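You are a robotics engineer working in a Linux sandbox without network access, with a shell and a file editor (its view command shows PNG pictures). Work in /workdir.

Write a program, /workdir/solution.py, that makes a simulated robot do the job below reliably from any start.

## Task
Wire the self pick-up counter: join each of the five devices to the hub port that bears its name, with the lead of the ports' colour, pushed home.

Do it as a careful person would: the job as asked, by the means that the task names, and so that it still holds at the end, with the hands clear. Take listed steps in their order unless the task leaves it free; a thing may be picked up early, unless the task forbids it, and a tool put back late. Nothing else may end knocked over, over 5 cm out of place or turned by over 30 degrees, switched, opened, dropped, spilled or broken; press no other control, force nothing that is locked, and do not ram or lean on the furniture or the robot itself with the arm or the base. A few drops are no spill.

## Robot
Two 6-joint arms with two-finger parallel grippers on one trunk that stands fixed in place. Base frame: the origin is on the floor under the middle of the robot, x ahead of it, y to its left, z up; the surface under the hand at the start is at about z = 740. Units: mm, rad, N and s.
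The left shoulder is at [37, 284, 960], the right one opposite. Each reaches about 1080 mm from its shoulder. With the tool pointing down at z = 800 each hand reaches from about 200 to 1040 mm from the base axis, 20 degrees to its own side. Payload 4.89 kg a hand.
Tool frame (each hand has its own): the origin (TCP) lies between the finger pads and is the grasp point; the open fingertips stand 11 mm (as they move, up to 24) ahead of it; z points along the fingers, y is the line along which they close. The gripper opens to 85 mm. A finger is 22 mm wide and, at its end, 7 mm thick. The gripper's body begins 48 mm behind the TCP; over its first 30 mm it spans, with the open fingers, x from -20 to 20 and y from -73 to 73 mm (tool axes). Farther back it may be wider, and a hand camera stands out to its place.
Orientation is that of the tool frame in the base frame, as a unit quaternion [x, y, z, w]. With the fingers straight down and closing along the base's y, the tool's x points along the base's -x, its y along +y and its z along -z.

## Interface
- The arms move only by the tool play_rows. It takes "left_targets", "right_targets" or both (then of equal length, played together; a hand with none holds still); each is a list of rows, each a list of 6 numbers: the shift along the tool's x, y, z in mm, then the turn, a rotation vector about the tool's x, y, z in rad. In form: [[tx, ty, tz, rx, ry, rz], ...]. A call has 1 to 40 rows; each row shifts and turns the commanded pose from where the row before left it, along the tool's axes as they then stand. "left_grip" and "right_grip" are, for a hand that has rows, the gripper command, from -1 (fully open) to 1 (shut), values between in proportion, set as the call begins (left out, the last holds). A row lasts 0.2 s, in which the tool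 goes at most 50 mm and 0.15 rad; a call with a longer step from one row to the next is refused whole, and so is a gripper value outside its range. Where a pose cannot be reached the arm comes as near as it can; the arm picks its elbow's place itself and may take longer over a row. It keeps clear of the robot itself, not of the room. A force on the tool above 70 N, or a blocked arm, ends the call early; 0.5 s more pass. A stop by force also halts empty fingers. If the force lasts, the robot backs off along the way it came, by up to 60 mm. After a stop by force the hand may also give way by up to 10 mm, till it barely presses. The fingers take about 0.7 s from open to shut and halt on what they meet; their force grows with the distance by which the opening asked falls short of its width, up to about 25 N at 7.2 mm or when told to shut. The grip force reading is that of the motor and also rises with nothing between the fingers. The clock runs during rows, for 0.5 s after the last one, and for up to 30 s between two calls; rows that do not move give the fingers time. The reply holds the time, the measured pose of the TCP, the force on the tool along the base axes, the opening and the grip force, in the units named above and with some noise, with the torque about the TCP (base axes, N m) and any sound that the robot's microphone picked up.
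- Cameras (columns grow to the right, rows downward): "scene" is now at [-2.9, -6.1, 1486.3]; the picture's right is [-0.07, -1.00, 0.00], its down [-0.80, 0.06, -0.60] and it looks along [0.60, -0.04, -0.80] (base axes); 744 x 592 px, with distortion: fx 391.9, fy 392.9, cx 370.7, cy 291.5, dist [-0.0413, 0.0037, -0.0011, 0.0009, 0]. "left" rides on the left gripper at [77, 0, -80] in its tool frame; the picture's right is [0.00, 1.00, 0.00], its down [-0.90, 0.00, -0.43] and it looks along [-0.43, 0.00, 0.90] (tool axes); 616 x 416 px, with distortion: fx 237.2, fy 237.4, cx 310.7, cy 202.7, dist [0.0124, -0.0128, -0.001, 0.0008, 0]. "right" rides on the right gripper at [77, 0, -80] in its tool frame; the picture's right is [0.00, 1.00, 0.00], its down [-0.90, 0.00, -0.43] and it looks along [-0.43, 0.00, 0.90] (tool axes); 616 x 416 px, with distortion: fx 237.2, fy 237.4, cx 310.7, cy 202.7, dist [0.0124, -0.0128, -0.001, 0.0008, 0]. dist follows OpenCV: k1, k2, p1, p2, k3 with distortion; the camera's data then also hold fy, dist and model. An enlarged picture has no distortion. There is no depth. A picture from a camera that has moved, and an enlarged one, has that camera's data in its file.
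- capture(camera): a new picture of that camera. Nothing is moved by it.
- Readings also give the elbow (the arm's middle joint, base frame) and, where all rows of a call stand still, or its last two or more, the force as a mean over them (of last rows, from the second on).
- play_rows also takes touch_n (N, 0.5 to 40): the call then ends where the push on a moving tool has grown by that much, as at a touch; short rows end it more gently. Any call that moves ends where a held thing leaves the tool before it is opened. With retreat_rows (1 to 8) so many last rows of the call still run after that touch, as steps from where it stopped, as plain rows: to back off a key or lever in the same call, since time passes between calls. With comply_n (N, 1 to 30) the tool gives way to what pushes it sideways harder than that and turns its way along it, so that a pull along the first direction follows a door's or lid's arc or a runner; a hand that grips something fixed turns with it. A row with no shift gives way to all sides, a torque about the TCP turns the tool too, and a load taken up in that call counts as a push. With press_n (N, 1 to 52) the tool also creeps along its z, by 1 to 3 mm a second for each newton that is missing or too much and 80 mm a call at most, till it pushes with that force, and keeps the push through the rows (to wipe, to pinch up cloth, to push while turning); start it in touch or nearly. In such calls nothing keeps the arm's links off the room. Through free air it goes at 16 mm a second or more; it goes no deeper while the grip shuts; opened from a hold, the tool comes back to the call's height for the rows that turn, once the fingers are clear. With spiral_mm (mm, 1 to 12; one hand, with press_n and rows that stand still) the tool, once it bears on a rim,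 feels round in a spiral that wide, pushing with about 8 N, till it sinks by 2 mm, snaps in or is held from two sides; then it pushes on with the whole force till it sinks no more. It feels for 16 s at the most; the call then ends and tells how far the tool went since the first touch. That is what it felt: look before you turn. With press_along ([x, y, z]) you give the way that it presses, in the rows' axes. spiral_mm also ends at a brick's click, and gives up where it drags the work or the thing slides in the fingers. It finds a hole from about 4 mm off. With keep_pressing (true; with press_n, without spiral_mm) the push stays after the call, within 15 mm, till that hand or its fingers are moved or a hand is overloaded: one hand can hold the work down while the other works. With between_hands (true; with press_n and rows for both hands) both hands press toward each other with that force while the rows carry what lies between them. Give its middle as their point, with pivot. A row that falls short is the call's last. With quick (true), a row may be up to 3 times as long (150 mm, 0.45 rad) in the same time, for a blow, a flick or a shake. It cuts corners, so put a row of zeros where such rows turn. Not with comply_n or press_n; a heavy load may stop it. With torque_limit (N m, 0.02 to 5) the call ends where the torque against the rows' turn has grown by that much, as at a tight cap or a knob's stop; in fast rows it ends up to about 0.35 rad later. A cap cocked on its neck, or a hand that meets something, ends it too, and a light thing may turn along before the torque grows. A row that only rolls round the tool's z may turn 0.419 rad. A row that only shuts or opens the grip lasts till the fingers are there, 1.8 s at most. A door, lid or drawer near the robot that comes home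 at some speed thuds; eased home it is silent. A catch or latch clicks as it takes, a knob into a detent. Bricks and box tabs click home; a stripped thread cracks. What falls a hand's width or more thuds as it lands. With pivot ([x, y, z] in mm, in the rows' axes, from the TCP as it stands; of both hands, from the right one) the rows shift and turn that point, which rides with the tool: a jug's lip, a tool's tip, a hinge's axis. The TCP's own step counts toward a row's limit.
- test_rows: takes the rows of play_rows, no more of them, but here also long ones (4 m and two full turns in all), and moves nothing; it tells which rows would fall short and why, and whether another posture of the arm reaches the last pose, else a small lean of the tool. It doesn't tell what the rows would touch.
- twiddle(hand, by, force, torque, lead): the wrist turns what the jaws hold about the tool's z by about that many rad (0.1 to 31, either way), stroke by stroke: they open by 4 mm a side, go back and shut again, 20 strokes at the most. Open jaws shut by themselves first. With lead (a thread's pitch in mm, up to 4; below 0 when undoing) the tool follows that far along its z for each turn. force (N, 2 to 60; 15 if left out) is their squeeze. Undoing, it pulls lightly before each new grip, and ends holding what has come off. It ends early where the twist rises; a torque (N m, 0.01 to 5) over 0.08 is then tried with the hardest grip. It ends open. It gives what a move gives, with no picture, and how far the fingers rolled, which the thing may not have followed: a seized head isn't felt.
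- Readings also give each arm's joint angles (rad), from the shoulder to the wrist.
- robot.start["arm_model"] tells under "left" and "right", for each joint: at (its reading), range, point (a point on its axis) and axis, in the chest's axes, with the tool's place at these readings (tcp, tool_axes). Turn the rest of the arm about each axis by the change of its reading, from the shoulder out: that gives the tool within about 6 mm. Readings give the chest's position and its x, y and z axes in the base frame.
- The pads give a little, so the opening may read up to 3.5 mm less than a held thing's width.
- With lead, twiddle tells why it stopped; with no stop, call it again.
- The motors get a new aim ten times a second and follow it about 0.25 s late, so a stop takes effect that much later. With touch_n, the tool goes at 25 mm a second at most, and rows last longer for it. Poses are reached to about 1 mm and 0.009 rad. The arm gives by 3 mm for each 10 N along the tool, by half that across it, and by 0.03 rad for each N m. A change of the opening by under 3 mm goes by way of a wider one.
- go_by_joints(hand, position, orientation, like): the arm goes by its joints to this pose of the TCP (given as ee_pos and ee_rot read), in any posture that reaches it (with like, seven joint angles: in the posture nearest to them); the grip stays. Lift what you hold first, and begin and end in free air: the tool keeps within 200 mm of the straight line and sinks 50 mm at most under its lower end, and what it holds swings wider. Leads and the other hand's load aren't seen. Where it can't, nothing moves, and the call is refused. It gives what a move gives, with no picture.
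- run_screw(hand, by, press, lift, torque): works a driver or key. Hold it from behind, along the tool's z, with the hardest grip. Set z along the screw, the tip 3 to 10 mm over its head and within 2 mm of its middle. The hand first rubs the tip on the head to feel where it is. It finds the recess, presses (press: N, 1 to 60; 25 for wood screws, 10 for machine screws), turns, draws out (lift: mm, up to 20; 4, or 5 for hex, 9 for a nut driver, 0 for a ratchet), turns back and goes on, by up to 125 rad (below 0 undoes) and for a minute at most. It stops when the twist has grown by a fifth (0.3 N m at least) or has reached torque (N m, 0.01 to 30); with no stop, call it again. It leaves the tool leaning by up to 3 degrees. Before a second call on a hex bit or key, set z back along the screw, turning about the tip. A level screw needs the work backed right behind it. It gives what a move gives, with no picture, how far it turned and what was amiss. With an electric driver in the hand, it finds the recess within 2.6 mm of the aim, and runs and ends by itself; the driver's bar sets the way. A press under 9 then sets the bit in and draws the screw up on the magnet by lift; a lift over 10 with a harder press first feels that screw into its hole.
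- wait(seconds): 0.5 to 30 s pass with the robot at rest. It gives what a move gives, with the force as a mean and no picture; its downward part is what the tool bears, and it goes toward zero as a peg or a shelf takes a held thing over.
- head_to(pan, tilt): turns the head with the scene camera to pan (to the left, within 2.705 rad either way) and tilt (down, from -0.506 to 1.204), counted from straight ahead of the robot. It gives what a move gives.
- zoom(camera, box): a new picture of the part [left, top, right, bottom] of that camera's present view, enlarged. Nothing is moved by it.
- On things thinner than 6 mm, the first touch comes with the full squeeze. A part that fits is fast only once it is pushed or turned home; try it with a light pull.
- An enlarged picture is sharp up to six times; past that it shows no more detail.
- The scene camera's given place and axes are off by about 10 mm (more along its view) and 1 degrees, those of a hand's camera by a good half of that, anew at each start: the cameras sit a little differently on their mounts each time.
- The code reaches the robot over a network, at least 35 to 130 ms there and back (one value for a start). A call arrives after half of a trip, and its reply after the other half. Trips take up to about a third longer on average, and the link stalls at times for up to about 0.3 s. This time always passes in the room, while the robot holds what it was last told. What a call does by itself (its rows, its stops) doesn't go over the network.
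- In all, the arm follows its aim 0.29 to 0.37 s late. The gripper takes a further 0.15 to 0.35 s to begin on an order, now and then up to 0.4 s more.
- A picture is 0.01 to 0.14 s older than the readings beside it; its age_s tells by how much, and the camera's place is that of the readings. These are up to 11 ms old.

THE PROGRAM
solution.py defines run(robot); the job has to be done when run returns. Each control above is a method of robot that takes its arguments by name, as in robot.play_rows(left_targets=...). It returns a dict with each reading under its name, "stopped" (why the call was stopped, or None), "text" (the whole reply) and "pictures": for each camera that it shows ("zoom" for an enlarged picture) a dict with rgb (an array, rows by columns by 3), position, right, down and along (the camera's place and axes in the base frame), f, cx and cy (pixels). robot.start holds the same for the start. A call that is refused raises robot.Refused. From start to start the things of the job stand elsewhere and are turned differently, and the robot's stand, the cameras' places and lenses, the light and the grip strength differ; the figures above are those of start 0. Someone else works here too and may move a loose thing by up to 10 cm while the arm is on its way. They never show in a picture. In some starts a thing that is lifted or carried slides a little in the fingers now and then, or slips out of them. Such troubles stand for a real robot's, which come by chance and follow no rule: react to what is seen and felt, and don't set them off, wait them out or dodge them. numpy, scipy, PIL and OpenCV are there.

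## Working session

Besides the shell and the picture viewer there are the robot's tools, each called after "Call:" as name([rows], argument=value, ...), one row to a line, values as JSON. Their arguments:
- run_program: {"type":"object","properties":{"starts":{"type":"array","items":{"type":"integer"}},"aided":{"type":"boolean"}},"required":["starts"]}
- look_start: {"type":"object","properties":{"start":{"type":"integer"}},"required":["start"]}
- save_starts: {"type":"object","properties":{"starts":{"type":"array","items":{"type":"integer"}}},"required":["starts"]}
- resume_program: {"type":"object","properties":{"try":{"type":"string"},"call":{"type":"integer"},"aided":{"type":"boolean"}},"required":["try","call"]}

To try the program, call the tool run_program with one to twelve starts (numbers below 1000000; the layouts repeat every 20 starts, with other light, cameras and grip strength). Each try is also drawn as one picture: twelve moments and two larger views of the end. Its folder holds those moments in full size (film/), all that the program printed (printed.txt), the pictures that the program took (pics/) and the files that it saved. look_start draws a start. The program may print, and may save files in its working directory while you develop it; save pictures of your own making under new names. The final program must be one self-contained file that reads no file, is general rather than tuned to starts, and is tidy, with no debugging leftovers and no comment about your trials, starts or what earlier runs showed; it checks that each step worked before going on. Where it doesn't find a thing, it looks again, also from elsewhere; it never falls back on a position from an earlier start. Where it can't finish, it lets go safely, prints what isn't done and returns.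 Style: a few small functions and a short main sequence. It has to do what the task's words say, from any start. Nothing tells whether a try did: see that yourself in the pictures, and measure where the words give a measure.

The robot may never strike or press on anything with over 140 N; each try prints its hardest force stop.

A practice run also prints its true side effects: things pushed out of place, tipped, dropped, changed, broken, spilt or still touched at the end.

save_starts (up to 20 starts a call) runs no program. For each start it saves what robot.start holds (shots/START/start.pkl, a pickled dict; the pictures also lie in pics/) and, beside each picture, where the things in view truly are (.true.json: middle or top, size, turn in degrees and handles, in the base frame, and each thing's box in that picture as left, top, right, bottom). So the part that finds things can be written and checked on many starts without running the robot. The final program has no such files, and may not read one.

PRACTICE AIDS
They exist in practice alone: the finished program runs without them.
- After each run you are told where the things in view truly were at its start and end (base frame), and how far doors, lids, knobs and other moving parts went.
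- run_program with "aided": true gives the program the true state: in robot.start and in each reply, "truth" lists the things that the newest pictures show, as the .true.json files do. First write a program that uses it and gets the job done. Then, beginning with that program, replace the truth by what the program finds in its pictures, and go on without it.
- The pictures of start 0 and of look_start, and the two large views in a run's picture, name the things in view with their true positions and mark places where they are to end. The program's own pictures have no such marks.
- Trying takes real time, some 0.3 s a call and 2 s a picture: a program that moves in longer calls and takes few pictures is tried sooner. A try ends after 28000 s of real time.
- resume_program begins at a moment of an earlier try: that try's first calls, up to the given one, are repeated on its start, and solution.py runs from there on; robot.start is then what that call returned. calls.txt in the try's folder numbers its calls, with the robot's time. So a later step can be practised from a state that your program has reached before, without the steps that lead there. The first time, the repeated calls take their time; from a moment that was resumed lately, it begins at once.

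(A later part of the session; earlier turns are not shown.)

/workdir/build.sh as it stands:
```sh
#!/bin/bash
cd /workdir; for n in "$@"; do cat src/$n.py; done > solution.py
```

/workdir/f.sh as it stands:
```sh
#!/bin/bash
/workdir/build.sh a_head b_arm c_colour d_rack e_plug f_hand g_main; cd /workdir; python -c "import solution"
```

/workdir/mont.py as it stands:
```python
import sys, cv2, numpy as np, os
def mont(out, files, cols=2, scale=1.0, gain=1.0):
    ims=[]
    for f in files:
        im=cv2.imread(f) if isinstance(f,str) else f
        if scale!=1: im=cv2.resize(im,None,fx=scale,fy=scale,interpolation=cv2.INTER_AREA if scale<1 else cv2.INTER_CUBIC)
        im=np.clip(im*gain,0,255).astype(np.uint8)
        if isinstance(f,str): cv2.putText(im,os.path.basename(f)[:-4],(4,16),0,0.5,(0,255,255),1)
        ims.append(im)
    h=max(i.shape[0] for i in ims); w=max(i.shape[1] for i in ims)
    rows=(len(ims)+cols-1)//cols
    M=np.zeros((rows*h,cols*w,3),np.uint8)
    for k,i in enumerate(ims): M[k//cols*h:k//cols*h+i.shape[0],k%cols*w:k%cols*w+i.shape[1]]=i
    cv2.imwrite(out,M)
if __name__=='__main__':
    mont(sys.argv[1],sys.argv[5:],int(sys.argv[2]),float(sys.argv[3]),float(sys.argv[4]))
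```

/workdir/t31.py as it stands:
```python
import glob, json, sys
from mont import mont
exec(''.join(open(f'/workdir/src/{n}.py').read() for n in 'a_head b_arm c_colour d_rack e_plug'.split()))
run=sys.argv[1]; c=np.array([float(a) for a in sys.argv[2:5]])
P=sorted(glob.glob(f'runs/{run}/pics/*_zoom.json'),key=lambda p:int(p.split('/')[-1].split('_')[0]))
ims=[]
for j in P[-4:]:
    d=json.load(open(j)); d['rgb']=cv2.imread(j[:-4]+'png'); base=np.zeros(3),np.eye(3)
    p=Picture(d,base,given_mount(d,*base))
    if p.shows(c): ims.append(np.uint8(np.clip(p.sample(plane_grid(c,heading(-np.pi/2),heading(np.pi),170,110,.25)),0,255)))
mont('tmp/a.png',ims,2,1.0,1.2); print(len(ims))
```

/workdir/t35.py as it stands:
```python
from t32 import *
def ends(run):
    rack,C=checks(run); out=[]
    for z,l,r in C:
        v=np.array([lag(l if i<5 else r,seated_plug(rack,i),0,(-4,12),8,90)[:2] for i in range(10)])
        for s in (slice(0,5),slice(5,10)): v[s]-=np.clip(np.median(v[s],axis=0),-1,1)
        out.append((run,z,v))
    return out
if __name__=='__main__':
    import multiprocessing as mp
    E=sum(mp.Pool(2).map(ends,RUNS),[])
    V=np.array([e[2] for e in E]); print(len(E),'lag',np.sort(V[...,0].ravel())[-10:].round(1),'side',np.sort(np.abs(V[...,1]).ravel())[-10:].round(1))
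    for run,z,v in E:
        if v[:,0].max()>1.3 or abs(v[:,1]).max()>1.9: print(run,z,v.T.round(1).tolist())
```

Call:
resume_program(try="061_start274", call=368, aided=true)

```text
start 274: the program ran to its end; ended at 913 s after 50 calls; force stops 0; side effects: none; picture: runs/062_start274/film.png
truly, at the start (base frame, mm): red lead middle [516.0, 143.0, 743.0]; red plug middle [537.0, 394.0, 746.0], turned -5.0 degrees; red plug middle [496.0, -108.0, 746.0], turned 175.0 degrees; purple lead middle [473.0, 21.0, 743.0]; purple plug middle [451.0, 252.0, 747.0], turned 5.0 degrees; purple plug middle [499.0, -209.0, 745.0], turned -174.0 degrees; yellow lead middle [438.0, 215.0, 743.0]; yellow plug middle [476.0, 455.0, 746.0], turned -9.0 degrees; yellow plug middle [403.0, -26.0, 746.0], turned 177.0 degrees; green lead middle [380.0, 63.0, 742.0]; green plug middle [397.0, 325.0, 745.0], turned -3.0 degrees; green plug middle [361.0, -198.0, 745.0], turned 178.0 degrees; white lead middle [358.0, 102.0, 743.0]; white plug middle [321.0, 359.0, 745.0], turned 10.0 degrees; white plug middle [419.0, -150.0, 745.0], turned -167.0 degrees; battery middle [461.0, -367.0, 767.0], turned -90.0 degrees
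truly, at the end (base frame, mm): red lead middle [438.0, 320.0, 754.0]; red plug middle [562.0, 415.0, 774.0], turned -90.0 degrees; red plug middle [562.0, 213.0, 775.0], turned -90.0 degrees; purple lead middle [446.0, -6.0, 758.0]; purple plug middle [562.0, 81.0, 775.0], turned -90.0 degrees; purple plug middle [561.0, -42.0, 775.0], turned -90.0 degrees; yellow lead middle [437.0, 235.0, 755.0]; yellow plug middle [563.0, 310.0, 775.0], turned -90.0 degrees; yellow plug middle [563.0, 169.0, 775.0], turned -90.0 degrees; green lead middle [436.0, -90.0, 756.0]; green plug middle [564.0, 37.0, 775.0], turned -90.0 degrees; green plug middle [564.0, -216.0, 775.0], turned -90.0 degrees; white lead middle [441.0, -8.0, 756.0]; white plug middle [560.0, 125.0, 775.0], turned -90.0 degrees; white plug middle [560.0, -131.0, 775.0], turned -90.0 degrees; battery middle [461.0, -523.0, 767.0], turned -90.0 degrees
{7: np.float64(3.2000000000000006)}
{7}
{4}
{3}
{}
```

```bash
cd /workdir; cat runs/062_start274/log.txt | cut -c1-200; ./f.sh; awk 'length>120' solution.py | wc -l; python -m pyflakes solution.py 2>&1 | head; grep -n "press_again\|log(\|open(\|truth" solution.py; sed -n '/^def standing_out/,/^# ----/p;/^def replug/,/^def wire_all/p;/^def run/,$p;/^def take_seated/,/^def let_go/p;/^def pick/,/^def hold_of/p' solution.py; cp solution.py tmp/final_e.py; md5sum solution.py
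```

```text
[6] GAPS [[0.8, 0.4], [0.4, 0.8], [0.0, 0.4], [0.8, 2.4], [-0.4, 0.0], [-0.8, 0.4], [-0.8, 0.4], [2.8, -7.6], [0.0, 0.8], [-0.4, 0.8]]
[6] PLUG replug 7
[13]   took 17.4
[14]        play_rows ['heard: pop']
[17]   push [ 0.5  0.6 -0.1] SNAP
[19] PLUG replug 4
[25]   took 13.9
[26]        play_rows ['heard: pop']
[29]   push [-1.5  0.5  0.3] SNAP
[31] PLUG replug 3
[38]   took 15.1
[39]        play_rows ['heard: pop']
[42]   push [-0.8  0.4  0.1] SNAP
[48] GAPS [[0.8, -0.4], [0.4, 0.0], [0.0, -0.4], [0.0, -0.4], [0.0, -1.2], [-1.2, 0.0], [-1.2, 0.0], [-1.2, 0.0], [-0.8, 0.8], [-0.8, 0.4]]
0
python3.13: No module named pyflakes
239:# Each colour against the table top, as log(red / green) and log(blue / green).
251:    ratio = np.log((rgb + 4) / (table + 4))
260:    ratio = np.log((rgb + 4) / (table + 4))
def pick(arm, plug, grasp, landing, shallow, withdrawal):
    """Takes a plug and lifts it a little. Returns its place and direction in the tool frame, or None if the fingers
    hold anything other than just the plug."""
    (width, height, _), along = plug.shape, heading(plug.yaw)
    if not close_in(arm, plug, (grasp[0] + shallow * UP, grasp[1]), landing):
        return None
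    arm.grip(0)
    offset, direction = hold_of(arm, plug)
    drawn_back = arm.aim - withdrawal * along
    arm.move(arm.aim + 3 * UP, drawn_back + 3 * UP, drawn_back + 14 * UP, step=6)
    if height - 1.5 < arm.read('opening') < width + .95:
        roll = np.pi / 2 * lies_on_side(arm, plug)
        held = Plug(plug.colour, np.r_[arm.place + arm.axes @ offset, plug.pose[3:5], roll])
        picture = arm.look_at(held.place - 20 * along)
        slid, _, hidden = lag(picture, held, 22, (-22, 16), 4, 45)
        if abs(slid) < 8 and hidden < .2 and not has_cable_alongside(picture, held):
            return offset - slid * direction * (slid < -3), direction
    arm.move(arm.aim - 12 * UP, step=4, touch_n=6)
    return None


def hold_of(arm, plug):
def take_seated(arm, rack, plug):
    """Grips a plug in its port, straightening it; returns its place and direction in the tool frame, or None."""
    width, height, _ = plug.shape
    place = plug.place - 3 * rack.inward + (FINGER_REACH + 2 - height / 2) * UP
    arm.move((place + 95 * UP, pointing_down(rack.yaw)), opening=width + 24)
    arm.move(place + 22 * UP, step=10)
    if arm.move(place, step=5, touch_n=6):
        arm.grip(0)
        arm.move(rest=2)
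        if abs(arm.read('opening') - width) < 1.2:
            return hold_of(arm, plug)
    return None


def let_go(arm, rack, plug):
def standing_out(arms, rack, seated):
    """The ports whose plugs, seen from straight above, stand out or askew, with the gap that each leaves."""
    gaps = {}
    for (picture, _), ports in zip(overlook(arms, rack, -45, 0), (range(5), range(5, 10))):
        offsets = {index: lag(picture, seated_plug(rack, index), 0, (-4, 12), 8, 90)[:2]
                   for index in ports if index in seated}
        for index, offset in offsets.items():
            gap, skew = offset - np.clip(np.median(list(offsets.values()), axis=0), -1, 1)
            if gap > 1.9 or abs(skew) > 3:
                gaps[index] = gap
    return gaps


# ---------------------------------------------------------------- the job
def replug(arms, rack, plug, index, stops=()):
    """Pulls a plug, carries it through stops and puts it into a port; returns the ports it filled."""
    over, filled = (plug.place + 20 * UP, pointing_down(rack.yaw)), set()
    arm, _ = arm_for(arms, outward(plug.colour), lambda arm: arm.reaches(over, *stops))
    if arm:
        hold = take_seated(arm, rack, plug)
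        if hold and arm.move(arm.aim - 30 * rack.inward, step=3):
            filled = deliver(arm, rack, plug, hold, index, stops)
        let_go(arm, rack, plug)
    return filled


def lay_afresh(arms, rack, seated, index, lane):
    """Brings back the free end of a lead: pulls its other plug, lays the lead down anew and plugs that in again."""
    plug = seated_plug(rack, index)
    stops = plan_lay(rack, plug.colour, plug.place, True, lane)
    return seated | replug(arms, rack, plug, device_port(plug.colour), stops)


def wire_all(arms, rack, seated):
def run(robot):
    arms = [Arm(robot, name) for name in HANDS]
    rack = find_rack(robot, arms)
    if rack is None:
        print('Not done: the ports were not found, and no lead is plugged in.')
        return
    seated, gaps = set(), {}
    for _ in range(MOST_CHECKS):
        for index, gap in gaps.items():
            replug(arms, rack, seated_plug(rack, index, gap), index)
        seated = wire_all(arms, rack, seated)
        gaps = standing_out(arms, rack, seated)
        if len(seated) == len(PORTS) and not gaps:
            break
    for arm in arms:
        park(arm)
    report(seated - set(gaps))
71f6d8c8bd7430cadade5726032caaae  solution.py
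```

Call:
run_program(starts=[294,298,280,281,284,285,286,287,288,289,291,292])

```text
start 294: the program ran to its end; ended at 999 s after 410 calls; force stops 0; side effects: none; picture: runs/063_start294/film.png
truly, at the start (base frame, mm): red lead middle [516.0, 143.0, 743.0]; red plug middle [537.0, 394.0, 746.0], turned -5.0 degrees; red plug middle [496.0, -108.0, 746.0], turned 175.0 degrees; purple lead middle [473.0, 21.0, 743.0]; purple plug middle [451.0, 252.0, 747.0], turned 5.0 degrees; purple plug middle [499.0, -209.0, 745.0], turned -174.0 degrees; yellow lead middle [438.0, 215.0, 743.0]; yellow plug middle [476.0, 455.0, 746.0], turned -9.0 degrees; yellow plug middle [403.0, -26.0, 746.0], turned 177.0 degrees; green lead middle [380.0, 63.0, 742.0]; green plug middle [397.0, 325.0, 745.0], turned -3.0 degrees; green plug middle [361.0, -198.0, 745.0], turned 178.0 degrees; white lead middle [358.0, 102.0, 743.0]; white plug middle [321.0, 359.0, 745.0], turned 10.0 degrees; white plug middle [419.0, -150.0, 745.0], turned -167.0 degrees; battery middle [461.0, -367.0, 767.0], turned -90.0 degrees
truly, at the end (base frame, mm): red lead middle [438.0, 321.0, 755.0]; red plug middle [562.0, 415.0, 775.0], turned -90.0 degrees; red plug middle [562.0, 213.0, 775.0], turned -90.0 degrees; purple lead middle [448.0, 1.0, 755.0]; purple plug middle [561.0, 81.0, 774.0], turned -90.0 degrees; purple plug middle [561.0, -42.0, 775.0], turned -90.0 degrees; yellow lead middle [437.0, 237.0, 755.0]; yellow plug middle [564.0, 310.0, 775.0], turned -90.0 degrees; yellow plug middle [563.0, 170.0, 774.0], turned -92.0 degrees; green lead middle [436.0, -93.0, 756.0]; green plug middle [564.0, 37.0, 775.0], turned -90.0 degrees; green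 plug middle [564.0, -216.0, 775.0], turned -90.0 degrees; white lead middle [442.0, -7.0, 750.0]; white plug middle [560.0, -131.0, 775.0], turned -90.0 degrees; white plug middle [560.0, 125.0, 775.0], turned 90.0 degrees; battery middle [461.0, -523.0, 767.0], turned -90.0 degrees
All five leads are plugged in.

start 298: the program ran to its end; ended at 672 s after 290 calls; force stops 0; side effects: none; picture: runs/063_start298/film.png
truly, at the start (base frame, mm): red lead middle [608.0, 121.0, 743.0]; red plug middle [628.0, 370.0, 746.0], turned -6.0 degrees; red plug middle [592.0, -128.0, 746.0], turned 179.0 degrees; purple lead middle [608.0, 8.0, 742.0]; purple plug middle [642.0, 234.0, 745.0], turned -2.0 degrees; purple plug middle [548.0, -212.0, 745.0], turned 170.0 degrees; yellow lead middle [516.0, 148.0, 743.0]; yellow plug middle [515.0, 392.0, 746.0], turned 0.0 degrees; yellow plug middle [514.0, -95.0, 746.0], turned 180.0 degrees; green lead middle [503.0, -75.0, 742.0]; green plug middle [497.0, 190.0, 745.0], turned 1.0 degrees; green plug middle [507.0, -338.0, 745.0], turned -179.0 degrees; white lead middle [424.0, 81.0, 742.0]; white plug middle [417.0, 341.0, 745.0], turned 2.0 degrees; white plug middle [433.0, -179.0, 745.0], turned -178.0 degrees; battery middle [561.0, -417.0, 767.0], turned -90.0 degrees
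truly, at the end (base frame, mm): red lead middle [539.0, 262.0, 754.0]; red plug middle [662.0, 365.0, 775.0], turned -90.0 degrees; red plug middle [662.0, 163.0, 775.0], turned -90.0 degrees; purple lead middle [543.0, -29.0, 757.0]; purple plug middle [661.0, 31.0, 775.0], turned -90.0 degrees; purple plug middle [661.0, -92.0, 775.0], turned -90.0 degrees; yellow lead middle [537.0, 185.0, 756.0]; yellow plug middle [664.0, 260.0, 775.0], turned -90.0 degrees; yellow plug middle [664.0, 119.0, 775.0], turned -90.0 degrees; green lead middle [537.0, -143.0, 754.0]; green plug middle [664.0, -13.0, 775.0], turned -90.0 degrees; green plug middle [664.0, -266.0, 775.0], turned -90.0 degrees; white lead middle [538.0, -56.0, 757.0]; white plug middle [660.0, 75.0, 775.0], turned -90.0 degrees; white plug middle [660.0, -181.0, 775.0], turned -90.0 degrees; tag barrel middle [471.0, -573.0, 772.0], turned -90.0 degrees
All five leads are plugged in.

start 280: the program ran to its end; ended at 626 s after 272 calls; force stops 0; side effects: none; picture: runs/063_start280/film.png
truly, at the start (base frame, mm): red lead middle [512.0, 51.0, 747.0]; red plug middle [557.0, 289.0, 746.0], turned -16.0 degrees; red plug middle [586.0, -165.0, 748.0], turned -138.0 degrees; purple lead middle [542.0, -67.0, 742.0]; purple plug middle [568.0, 161.0, 745.0], turned -9.0 degrees; purple plug middle [510.0, -294.0, 745.0], turned 173.0 degrees; yellow lead middle [513.0, -46.0, 744.0]; yellow plug middle [454.0, 187.0, 746.0], turned 11.0 degrees; yellow plug middle [597.0, -273.0, 746.0], turned -160.0 degrees; green lead middle [535.0, -156.0, 744.0]; green plug middle [489.0, 102.0, 745.0], turned 12.0 degrees; green plug middle [569.0, -417.0, 745.0], turned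 -171.0 degrees; white lead middle [397.0, 12.0, 742.0]; white plug middle [409.0, 272.0, 745.0], turned -2.0 degrees; white plug middle [387.0, -248.0, 745.0], turned 178.0 degrees; battery middle [511.0, -517.0, 767.0], turned -90.0 degrees
truly, at the end (base frame, mm): red lead middle [489.0, 169.0, 755.0]; red plug middle [612.0, 265.0, 775.0], turned -90.0 degrees; red plug middle [612.0, 63.0, 775.0], turned -90.0 degrees; purple lead middle [496.0, -146.0, 756.0]; purple plug middle [612.0, -69.0, 775.0], turned -90.0 degrees; purple plug middle [612.0, -192.0, 775.0], turned -90.0 degrees; yellow lead middle [487.0, 95.0, 756.0]; yellow plug middle [613.0, 160.0, 775.0], turned -90.0 degrees; yellow plug middle [613.0, 19.0, 775.0], turned -90.0 degrees; green lead middle [486.0, -238.0, 756.0]; green plug middle [614.0, -113.0, 775.0], turned -90.0 degrees; green plug middle [614.0, -366.0, 775.0], turned -90.0 degrees; white lead middle [488.0, -155.0, 758.0]; white plug middle [610.0, -24.0, 775.0], turned -90.0 degrees; white plug middle [610.0, -281.0, 775.0], turned -90.0 degrees; tag barrel middle [421.0, -621.0, 772.0], turned -90.0 degrees
All five leads are plugged in.

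start 281: the program ran to its end; ended at 659 s after 297 calls; force stops 0; side effects: none; picture: runs/063_start281/film.png
truly, at the start (base frame, mm): red lead middle [489.0, 75.0, 743.0]; red plug middle [480.0, 327.0, 746.0], turned 1.0 degrees; red plug middle [501.0, -177.0, 746.0], turned 178.0 degrees; purple lead middle [443.0, -72.0, 742.0]; purple plug middle [431.0, 160.0, 745.0], turned 4.0 degrees; purple plug middle [457.0, -303.0, 745.0], turned -177.0 degrees; yellow lead middle [451.0, 135.0, 743.0]; yellow plug middle [419.0, 376.0, 746.0], turned 7.0 degrees; yellow plug middle [467.0, -107.0, 746.0], turned 179.0 degrees; green lead middle [352.0, 66.0, 742.0]; green plug middle [331.0, 329.0, 745.0], turned 4.0 degrees; green plug middle [371.0, -197.0, 745.0], turned -176.0 degrees; white lead middle [273.0, -25.0, 742.0]; white plug middle [277.0, 235.0, 745.0], turned -1.0 degrees; white plug middle [271.0, -285.0, 745.0], turned 179.0 degrees; battery middle [411.0, -417.0, 767.0], turned -90.0 degrees
truly, at the end (base frame, mm): red lead middle [389.0, 268.0, 755.0]; red plug middle [512.0, 365.0, 775.0], turned -90.0 degrees; red plug middle [512.0, 163.0, 775.0], turned -90.0 degrees; purple lead middle [396.0, -47.0, 756.0]; purple plug middle [511.0, 31.0, 775.0], turned -90.0 degrees; purple plug middle [512.0, -92.0, 775.0], turned -90.0 degrees; yellow lead middle [386.0, 189.0, 756.0]; yellow plug middle [514.0, 260.0, 775.0], turned -90.0 degrees; yellow plug middle [513.0, 119.0, 775.0], turned -90.0 degrees; green lead middle [386.0, -138.0, 756.0]; green plug middle [514.0, -13.0, 775.0], turned -90.0 degrees; green plug middle [514.0, -266.0, 775.0], turned -90.0 degrees; white lead middle [388.0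, -56.0, 758.0]; white plug middle [510.0, 75.0, 775.0], turned -90.0 degrees; white plug middle [510.0, -181.0, 775.0], turned -90.0 degrees; battery middle [411.0, -573.0, 767.0], turned -90.0 degrees
All five leads are plugged in.

start 284: the program ran to its end; ended at 732 s after 319 calls; force stops 0; side effects: none; picture: runs/063_start284/film.png
truly, at the start (base frame, mm): red lead middle [439.0, -20.0, 743.0]; red plug middle [438.0, 225.0, 746.0], turned 0.0 degrees; red plug middle [454.0, -258.0, 746.0], turned -158.0 degrees; purple lead middle [417.0, -156.0, 744.0]; purple plug middle [402.0, 67.0, 745.0], turned -11.0 degrees; purple plug middle [437.0, -382.0, 745.0], turned 177.0 degrees; yellow lead middle [400.0, 53.0, 743.0]; yellow plug middle [426.0, 294.0, 746.0], turned -6.0 degrees; yellow plug middle [377.0, -190.0, 746.0], turned 174.0 degrees; green lead middle [359.0, -105.0, 742.0]; green plug middle [397.0, 156.0, 745.0], turned -8.0 degrees; green plug middle [319.0, -366.0, 745.0], turned 172.0 degrees; white lead middle [295.0, 26.0, 742.0]; white plug middle [297.0, 286.0, 745.0], turned 0.0 degrees; white plug middle [296.0, -235.0, 745.0], turned 180.0 degrees
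truly, at the end (base frame, mm): red lead middle [395.0, 147.0, 754.0]; red plug middle [512.0, 265.0, 775.0], turned -89.0 degrees; red plug middle [512.0, 63.0, 775.0], turned -90.0 degrees; purple lead middle [399.0, -151.0, 756.0]; purple plug middle [511.0, -69.0, 775.0], turned -90.0 degrees; purple plug middle [511.0, -192.0, 775.0], turned -90.0 degrees; yellow lead middle [387.0, 96.0, 756.0]; yellow plug middle [513.0, 160.0, 775.0], turned -90.0 degrees; yellow plug middle [514.0, 19.0, 775.0], turned -90.0 degrees; green lead middle [386.0, -242.0, 756.0]; green plug middle [514.0, -113.0, 775.0], turned -90.0 degrees; green plug middle [514.0, -366.0, 775.0], turned -90.0 degrees; white lead middle [388.0, -157.0, 756.0]; white plug middle [510.0, -25.0, 775.0], turned -90.0 degrees; white plug middle [510.0, -281.0, 775.0], turned -90.0 degrees; battery middle [411.0, -621.0, 767.0], turned -90.0 degrees
All five leads are plugged in.

start 285: the program ran to its end; ended at 852 s after 351 calls; force stops 0; side effects: none; picture: runs/063_start285/film.png
truly, at the start (base frame, mm): red lead middle [575.0, -45.0, 744.0]; red plug middle [603.0, 199.0, 746.0], turned 5.0 degrees; red plug middle [560.0, -284.0, 746.0], turned -162.0 degrees; purple lead middle [578.0, -153.0, 742.0]; purple plug middle [577.0, 78.0, 745.0], turned 0.0 degrees; purple plug middle [582.0, -384.0, 745.0], turned -179.0 degrees; yellow lead middle [517.0, 33.0, 743.0]; yellow plug middle [522.0, 276.0, 746.0], turned -1.0 degrees; yellow plug middle [510.0, -211.0, 746.0], turned 179.0 degrees; green lead middle [440.0, -12.0, 742.0]; green plug middle [467.0, 251.0, 745.0], turned -6.0 degrees; green plug middle [411.0, -274.0, 745.0], turned 174.0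 degrees; white lead middle [541.0, -43.0, 742.0]; white plug middle [558.0, 217.0, 745.0], turned -4.0 degrees; white plug middle [526.0, -303.0, 745.0], turned 176.0 degrees; battery middle [561.0, -517.0, 767.0], turned -90.0 degrees
truly, at the end (base frame, mm): red lead middle [538.0, 171.0, 755.0]; red plug middle [662.0, 265.0, 775.0], turned -90.0 degrees; red plug middle [662.0, 63.0, 775.0], turned -90.0 degrees; purple lead middle [550.0, -115.0, 755.0]; purple plug middle [661.0, -67.0, 775.0], turned -95.0 degrees; purple plug middle [661.0, -192.0, 775.0], turned -90.0 degrees; yellow lead middle [536.0, 92.0, 758.0]; yellow plug middle [663.0, 160.0, 775.0], turned -90.0 degrees; yellow plug middle [663.0, 19.0, 775.0], turned -90.0 degrees; green lead middle [536.0, -243.0, 756.0]; green plug middle [664.0, -113.0, 775.0], turned -90.0 degrees; green plug middle [664.0, -366.0, 775.0], turned -90.0 degrees; white lead middle [539.0, -157.0, 753.0]; white plug middle [660.0, -25.0, 773.0], turned -90.0 degrees; white plug middle [660.0, -281.0, 774.0], turned -90.0 degrees; tag barrel middle [471.0, -621.0, 772.0], turned -90.0 degrees
All five leads are plugged in.

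start 286: the program ran to its end; ended at 641 s after 272 calls; force stops 0; side effects: none; picture: runs/063_start286/film.png
truly, at the start (base frame, mm): red lead middle [599.0, 47.0, 743.0]; red plug middle [576.0, 296.0, 746.0], turned 3.0 degrees; red plug middle [592.0, -203.0, 746.0], turned 172.0 degrees; purple lead middle [633.0, -129.0, 742.0]; purple plug middle [638.0, 103.0, 745.0], turned -1.0 degrees; purple plug middle [629.0, -360.0, 745.0], turned 179.0 degrees; yellow lead middle [559.0, -35.0, 743.0]; yellow plug middle [514.0, 203.0, 746.0], turned 17.0 degrees; yellow plug middle [581.0, -277.0, 746.0], turned -178.0 degrees; green lead middle [445.0, -100.0, 742.0]; green plug middle [475.0, 163.0, 745.0], turned -7.0 degrees; green plug middle [415.0, -362.0, 745.0], turned 173.0 degrees; white lead middle [433.0, 10.0, 742.0]; white plug middle [449.0, 270.0, 745.0], turned -3.0 degrees; white plug middle [419.0, -250.0, 745.0], turned 177.0 degrees; battery middle [561.0, -517.0, 767.0], turned -90.0 degrees
truly, at the end (base frame, mm): red lead middle [539.0, 171.0, 755.0]; red plug middle [662.0, 265.0, 775.0], turned -90.0 degrees; red plug middle [662.0, 63.0, 775.0], turned -90.0 degrees; purple lead middle [544.0, -131.0, 756.0]; purple plug middle [662.0, -69.0, 775.0], turned -90.0 degrees; purple plug middle [661.0, -193.0, 775.0], turned -88.0 degrees; yellow lead middle [537.0, 87.0, 756.0]; yellow plug middle [663.0, 160.0, 775.0], turned -90.0 degrees; yellow plug middle [664.0, 19.0, 775.0], turned -90.0 degrees; green lead middle [536.0, -243.0, 755.0]; green plug middle [664.0, -113.0, 775.0], turned -90.0 degrees; green plug middle [664.0, -366.0, 775.0], turned -90.0 degrees; white lead middle [538.0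, -157.0, 758.0]; white plug middle [660.0, -25.0, 775.0], turned -90.0 degrees; white plug middle [660.0, -281.0, 775.0], turned -90.0 degrees; tag barrel middle [471.0, -621.0, 772.0], turned -90.0 degrees
All five leads are plugged in.

start 287: the program ran to its end; ended at 626 s after 273 calls; force stops 0; side effects: none; picture: runs/063_start287/film.png
truly, at the start (base frame, mm): red lead middle [406.0, 174.0, 743.0]; red plug middle [398.0, 425.0, 746.0], turned 1.0 degrees; red plug middle [410.0, -78.0, 746.0], turned -179.0 degrees; purple lead middle [384.0, -8.0, 742.0]; purple plug middle [375.0, 223.0, 745.0], turned 2.0 degrees; purple plug middle [394.0, -239.0, 745.0], turned -178.0 degrees; yellow lead middle [324.0, 163.0, 743.0]; yellow plug middle [341.0, 405.0, 746.0], turned -4.0 degrees; yellow plug middle [306.0, -80.0, 746.0], turned 176.0 degrees; green lead middle [342.0, -37.0, 743.0]; green plug middle [404.0, 217.0, 746.0], turned -23.0 degrees; green plug middle [331.0, -298.0, 745.0], turned -180.0 degrees; white lead middle [234.0, 161.0, 742.0]; white plug middle [245.0, -99.0, 745.0], turned -178.0 degrees
truly, at the end (base frame, mm): red lead middle [338.0, 317.0, 755.0]; red plug middle [462.0, 415.0, 775.0], turned -90.0 degrees; red plug middle [462.0, 213.0, 775.0], turned -90.0 degrees; purple lead middle [344.0, 0.0, 757.0]; purple plug middle [462.0, 81.0, 775.0], turned -90.0 degrees; purple plug middle [461.0, -42.0, 775.0], turned -90.0 degrees; yellow lead middle [336.0, 240.0, 756.0]; yellow plug middle [463.0, 310.0, 775.0], turned -90.0 degrees; yellow plug middle [463.0, 169.0, 774.0], turned -90.0 degrees; green lead middle [347.0, -60.0, 755.0]; green plug middle [464.0, 37.0, 775.0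], turned -90.0 degrees; green plug middle [464.0, -216.0, 775.0], turned -90.0 degrees; white lead middle [338.0, -6.0, 758.0]; white plug middle [460.0, 125.0, 775.0], turned -90.0 degrees; white plug middle [460.0, -131.0, 775.0], turned -90.0 degrees; battery middle [361.0, -523.0, 767.0], turned -90.0 degrees
All five leads are plugged in.

start 288: the program ran to its end; ended at 726 s after 312 calls; force stops 0; side effects: none; picture: runs/063_start288/film.png
truly, at the start (base frame, mm): red lead middle [500.0, -11.0, 743.0]; red plug middle [531.0, 236.0, 746.0], turned -7.0 degrees; red plug middle [472.0, -258.0, 746.0], turned 178.0 degrees; purple lead middle [504.0, -45.0, 742.0]; purple plug middle [469.0, 182.0, 745.0], turned 5.0 degrees; purple plug middle [530.0, -272.0, 745.0], turned -179.0 degrees; yellow lead middle [406.0, -57.0, 744.0]; yellow plug middle [403.0, 187.0, 746.0], turned -1.0 degrees; yellow plug middle [386.0, -298.0, 747.0], turned 168.0 degrees; green lead middle [406.0, -190.0, 742.0]; green plug middle [368.0, 72.0, 745.0], turned 8.0 degrees; green plug middle [443.0, -451.0, 745.0], turned -172.0 degrees; white lead middle [322.0, -33.0, 742.0]; white plug middle [327.0, 227.0, 745.0], turned -1.0 degrees; white plug middle [320.0, -294.0, 745.0], turned 179.0 degrees; battery middle [461.0, -517.0, 767.0], turned -90.0 degrees
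truly, at the end (base frame, mm): red lead middle [439.0, 168.0, 755.0]; red plug middle [562.0, 265.0, 775.0], turned -90.0 degrees; red plug middle [562.0, 63.0, 775.0], turned -90.0 degrees; purple lead middle [444.0, -127.0, 757.0]; purple plug middle [561.0, -69.0, 775.0], turned -90.0 degrees; purple plug middle [561.0, -192.0, 775.0], turned -90.0 degrees; yellow lead middle [437.0, 83.0, 756.0]; yellow plug middle [564.0, 160.0, 775.0], turned -90.0 degrees; yellow plug middle [564.0, 19.0, 775.0], turned -90.0 degrees; green lead middle [437.0, -243.0, 754.0]; green plug middle [564.0, -113.0, 775.0], turned -90.0 degrees; green plug middle [564.0, -366.0, 775.0], turned -90.0 degrees; white lead middle [438.0, -155.0, 757.0]; white plug middle [560.0, -25.0, 775.0], turned -90.0 degrees; white plug middle [560.0, -281.0, 775.0], turned -90.0 degrees; battery middle [461.0, -621.0, 767.0], turned -90.0 degrees
All five leads are plugged in.

start 289: the program ran to its end; ended at 621 s after 270 calls; force stops 0; side effects: none; picture: runs/063_start289/film.png
truly, at the start (base frame, mm): red lead middle [555.0, 50.0, 743.0]; red plug middle [524.0, 299.0, 746.0], turned 7.0 degrees; red plug middle [588.0, -200.0, 746.0], turned -173.0 degrees; purple lead middle [494.0, -122.0, 742.0]; purple plug middle [519.0, 109.0, 745.0], turned -6.0 degrees; purple plug middle [470.0, -352.0, 745.0], turned 174.0 degrees; yellow lead middle [459.0, 97.0, 743.0]; yellow plug middle [432.0, 339.0, 746.0], turned 6.0 degrees; yellow plug middle [481.0, -145.0, 746.0], turned -174.0 degrees; green lead middle [412.0, -57.0, 742.0]; green plug middle [434.0, 199.0, 745.0], turned 10.0 degrees; green plug middle [389.0, -314.0, 745.0], turned -179.0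 degrees; white lead middle [403.0, 8.0, 743.0]; white plug middle [378.0, 266.0, 745.0], turned 6.0 degrees; white plug middle [452.0, -248.0, 745.0], turned -172.0 degrees
truly, at the end (base frame, mm): red lead middle [489.0, 218.0, 755.0]; red plug middle [612.0, 315.0, 775.0], turned -90.0 degrees; red plug middle [612.0, 113.0, 775.0], turned -90.0 degrees; purple lead middle [494.0, -81.0, 756.0]; purple plug middle [611.0, -19.0, 775.0], turned -90.0 degrees; purple plug middle [611.0, -142.0, 775.0], turned -90.0 degrees; yellow lead middle [487.0, 134.0, 756.0]; yellow plug middle [614.0, 210.0, 775.0], turned -90.0 degrees; yellow plug middle [614.0, 69.0, 775.0], turned -90.0 degrees; green lead middle [486.0, -193.0, 755.0]; green plug middle [614.0, -63.0, 774.0], turned -90.0 degrees; green plug middle [614.0, -316.0, 775.0], turned -90.0 degrees; white lead middle [488.0, -107.0, 755.0]; white plug middle [610.0, 25.0, 775.0], turned -90.0 degrees; white plug middle [610.0, -231.0, 774.0], turned -90.0 degrees; tag barrel middle [421.0, -623.0, 772.0], turned -90.0 degrees
All five leads are plugged in.

start 291: the program ran to its end; ended at 703 s after 314 calls; force stops 0; side effects: none; picture: runs/063_start291/film.png
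truly, at the start (base frame, mm): red lead middle [453.0, 56.0, 743.0]; red plug middle [422.0, 305.0, 746.0], turned 7.0 degrees; red plug middle [486.0, -194.0, 746.0], turned -173.0 degrees; purple lead middle [419.0, -132.0, 742.0]; purple plug middle [407.0, 99.0, 745.0], turned 3.0 degrees; purple plug middle [433.0, -363.0, 745.0], turned -177.0 degrees; yellow lead middle [346.0, -20.0, 744.0]; yellow plug middle [328.0, 219.0, 746.0], turned -11.0 degrees; yellow plug middle [375.0, -257.0, 746.0], turned 177.0 degrees; green lead middle [357.0, -73.0, 742.0]; green plug middle [401.0, 187.0, 745.0], turned -10.0 degrees; green plug middle [313.0, -332.0, 745.0], turned 171.0 degrees; white lead middle [281.0, 3.0, 742.0]; white plug middle [274.0, 263.0, 745.0], turned 2.0 degrees; white plug middle [289.0, -257.0, 745.0], turned -178.0 degrees; battery middle [411.0, -517.0, 767.0], turned -90.0 degrees
truly, at the end (base frame, mm): red lead middle [389.0, 175.0, 755.0]; red plug middle [512.0, 265.0, 775.0], turned -90.0 degrees; red plug middle [512.0, 63.0, 775.0], turned -90.0 degrees; purple lead middle [396.0, -138.0, 756.0]; purple plug middle [511.0, -69.0, 775.0], turned -90.0 degrees; purple plug middle [512.0, -192.0, 775.0], turned -90.0 degrees; yellow lead middle [386.0, 92.0, 756.0]; yellow plug middle [514.0, 160.0, 775.0], turned -90.0 degrees; yellow plug middle [513.0, 19.0, 775.0], turned -90.0 degrees; green lead middle [387.0, -243.0, 756.0]; green plug middle [514.0, -113.0, 775.0], turned -90.0 degrees; green plug middle [514.0, -366.0, 775.0], turned -90.0 degrees; white lead middle [387.0, -155.0, 756.0]; white plug middle [510.0, -25.0, 775.0], turned -90.0 degrees; white plug middle [510.0, -281.0, 775.0], turned -90.0 degrees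; battery middle [411.0, -621.0, 767.0], turned -90.0 degrees
All five leads are plugged in.

start 292: the program ran to its end; ended at 621 s after 271 calls; force stops 0; side effects: none; picture: runs/063_start292/film.png
truly, at the start (base frame, mm): red lead middle [482.0, 113.0, 743.0]; red plug middle [473.0, 365.0, 746.0], turned 2.0 degrees; red plug middle [491.0, -138.0, 746.0], turned -178.0 degrees; purple lead middle [460.0, 43.0, 742.0]; purple plug middle [461.0, 274.0, 745.0], turned 0.0 degrees; purple plug middle [460.0, -189.0, 745.0], turned 180.0 degrees; yellow lead middle [414.0, 138.0, 743.0]; yellow plug middle [428.0, 381.0, 746.0], turned -3.0 degrees; yellow plug middle [399.0, -106.0, 746.0], turned 177.0 degrees; green lead middle [350.0, -3.0, 744.0]; green plug middle [368.0, 257.0, 746.0], turned -18.0 degrees; green plug middle [365.0, -262.0, 745.0], turned 179.0 degrees; white lead middle [343.0, 107.0, 744.0]; white plug middle [370.0, 365.0, 745.0], turned -2.0 degrees; white plug middle [357.0, -147.0, 747.0], turned -168.0 degrees; battery middle [461.0, -417.0, 767.0], turned -90.0 degrees
truly, at the end (base frame, mm): red lead middle [439.0, 275.0, 754.0]; red plug middle [562.0, 365.0, 774.0], turned -90.0 degrees; red plug middle [562.0, 163.0, 775.0], turned -90.0 degrees; purple lead middle [444.0, -29.0, 755.0]; purple plug middle [561.0, 31.0, 775.0], turned -90.0 degrees; purple plug middle [561.0, -92.0, 775.0], turned -90.0 degrees; yellow lead middle [437.0, 196.0, 756.0]; yellow plug middle [563.0, 260.0, 775.0], turned -90.0 degrees; yellow plug middle [563.0, 119.0, 775.0], turned -90.0 degrees; green lead middle [439.0, -128.0, 757.0]; green plug middle [564.0, -13.0, 775.0], turned -90.0 degrees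; green plug middle [564.0, -266.0, 775.0], turned -90.0 degrees; white lead middle [443.0, -74.0, 757.0]; white plug middle [560.0, 75.0, 776.0], turned -90.0 degrees; white plug middle [560.0, -181.0, 775.0], turned -90.0 degrees; battery middle [461.0, -573.0, 767.0], turned -90.0 degrees
All five leads are plugged in.
```

```bash
cd /workdir; python t31.py 063_start285 655 -50 775 && cp tmp/a.png tmp/b285.png; cat cz.py; grep -c zoom runs/063_start294/calls.txt; python cz.py 063_start294 8 .32 200 410 && cp tmp/a.png tmp/b294.png; ls runs/063_start285/film
```

```text
4
# cz.py run cols scale from to : montage of a clean run's zooms between two calls
import sys,glob,cv2
from mont import mont
run=sys.argv[1]
Z=[int(l.split()[0]) for l in open(f'runs/{run}/calls.txt') if l.split()[3]=='zoom']
P=sorted(glob.glob(f'runs/{run}/pics/*_zoom.png'),key=lambda p:int(p.split('/')[-1].split('_')[0])); assert len(Z)==len(P),(len(Z),len(P))
ims=[]
for z,p in zip(Z,P):
    if int(sys.argv[4])<=z<=int(sys.argv[5]):
        im=cv2.imread(p); cv2.putText(im,str(z),(4,40),0,1.4,(0,255,255),3); ims.append(im)
mont('tmp/a.png',ims,int(sys.argv[2]),float(sys.argv[3]),1.2)
86
00_0s.png
01_27s.png
02_54s.png
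03_107s.png
04_141s.png
05_182s.png
06_246s.png
07_306s.png
08_401s.png
09_550s.png
10_690s.png
11_852s.png
```

View /workdir/tmp/b285.png

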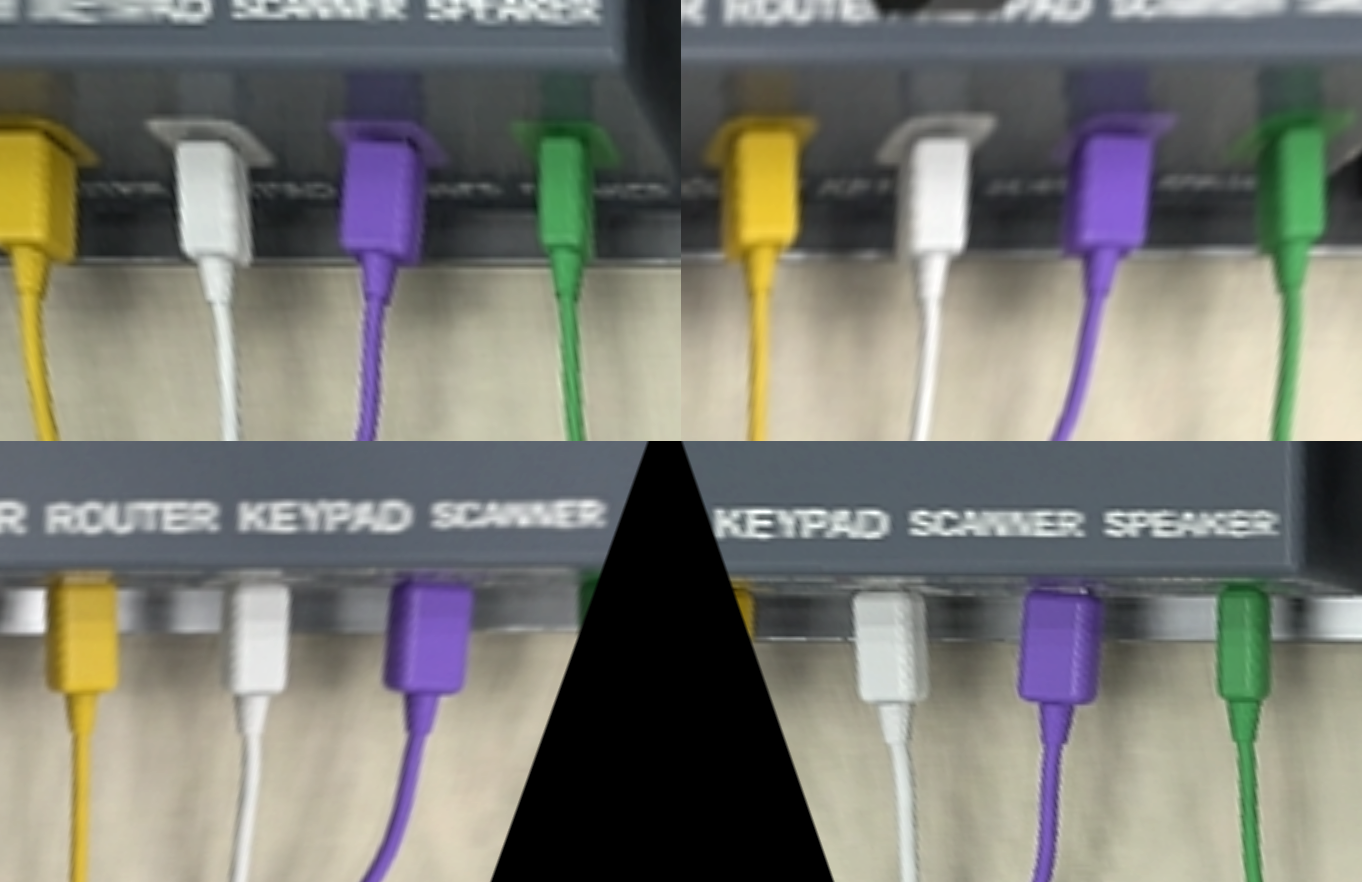

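View /workdir/tmp/b294.png

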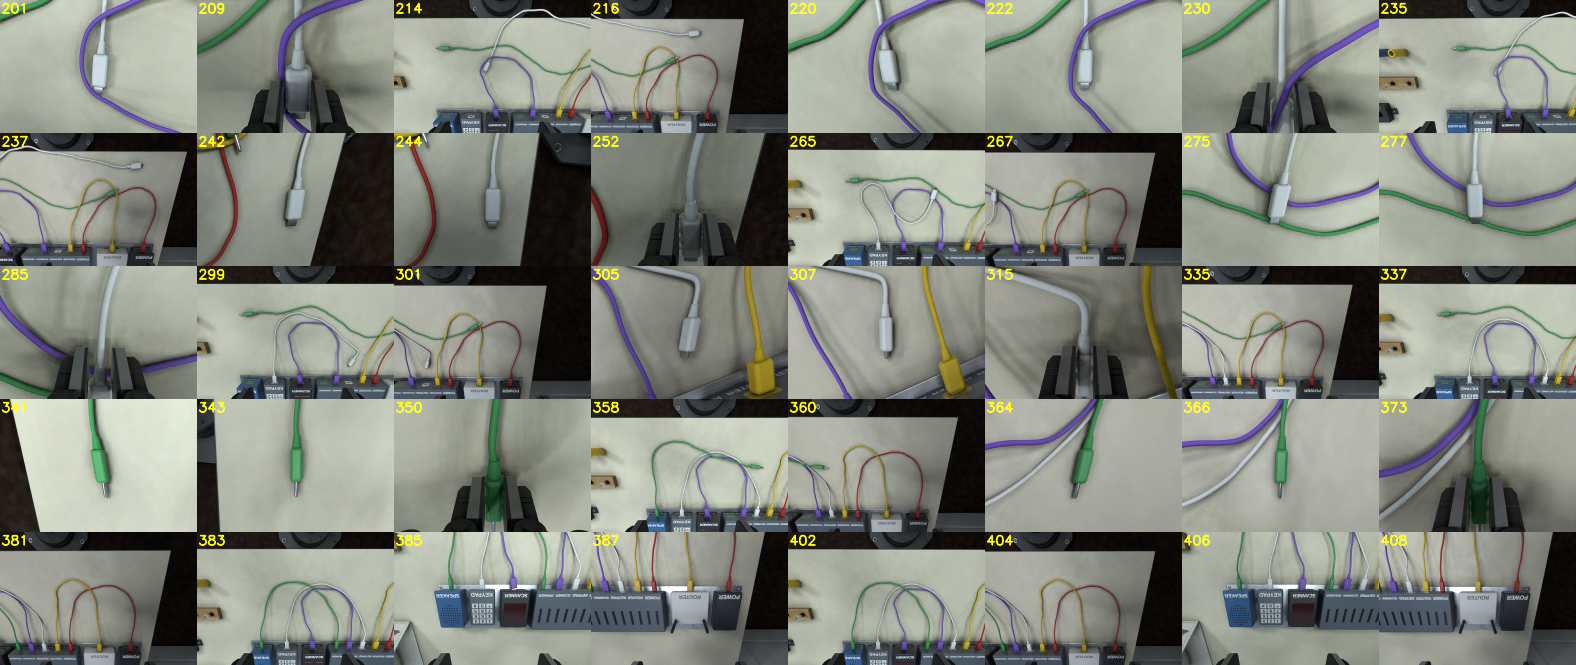

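```bash
cd /workdir; cat > t37.py <<'E'
from t35 import *
if __name__=='__main__':
    import multiprocessing as mp
    R=[d.split('/')[1] for d in sorted(glob.glob(f'runs/{sys.argv[1]}*'))]
    for run,z,v in sum(mp.Pool(2).map(ends,R),[]): print(run,z,'gap',v[:,0].argmax(),v[:,0].max().round(1),'skew',abs(v[:,1]).argmax(),abs(v[:,1]).max().round(1))
E
timeout 150 python t37.py 063; sed -n '283,300p;385,403p' runs/063_start294/calls.txt | tr '\n' ';'; md5sum solution.py
```

```text
063_start280 268 gap 8 0.4 skew 5 0.4
063_start281 293 gap 1 0.8 skew 0 0.8
063_start284 315 gap 1 0.4 skew 4 0.4
063_start285 347 gap 1 0.4 skew 5 2.4
063_start286 268 gap 3 1.2 skew 4 0.8
063_start287 269 gap 7 0.4 skew 4 0.4
063_start288 308 gap 5 0.4 skew 0 0.8
063_start289 266 gap 1 0.4 skew 4 1.0
063_start291 310 gap 5 0.6 skew 5 0.8
063_start292 267 gap 0 0.4 skew 4 1.2
063_start294 385 gap 7 2.4 skew 7 6.0
063_start294 406 gap 5 0.8 skew 4 1.6
063_start298 286 gap 1 0.4 skew 0 0.4
283 681.6 s play_rows;284 683.2 s play_rows;285 683.3 s zoom;286 692.4 s play_rows;287 695.6 s play_rows;288 697.4 s play_rows;289 701.8 s play_rows;290 702.9 s play_rows;291 703.9 s play_rows;292 721.2 s play_rows;293 724.5 s play_rows;294 729.2 s play_rows;295 732.6 s play_rows;296 733.9 s play_rows;297 735.5 s play_rows;298 739.3 s play_rows;299 739.4 s zoom;300 742.2 s play_rows;385 952.6 s zoom;386 954.8 s play_rows;387 954.9 s zoom;388 958.1 s play_rows;389 958.2 s test_rows;390 960.0 s play_rows;391 962.3 s play_rows;392 964.1 s play_rows;393 965.6 s play_rows;394 966.8 s play_rows;395 969.6 s play_rows;396 970.6 s play_rows;397 972.1 s play_rows;398 977.1 s play_rows;399 978.5 s play_rows;400 980.0 s play_rows;401 983.4 s play_rows;402 983.5 s zoom;403 986.7 s play_rows;71f6d8c8bd7430cadade5726032caaae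  solution.py
```

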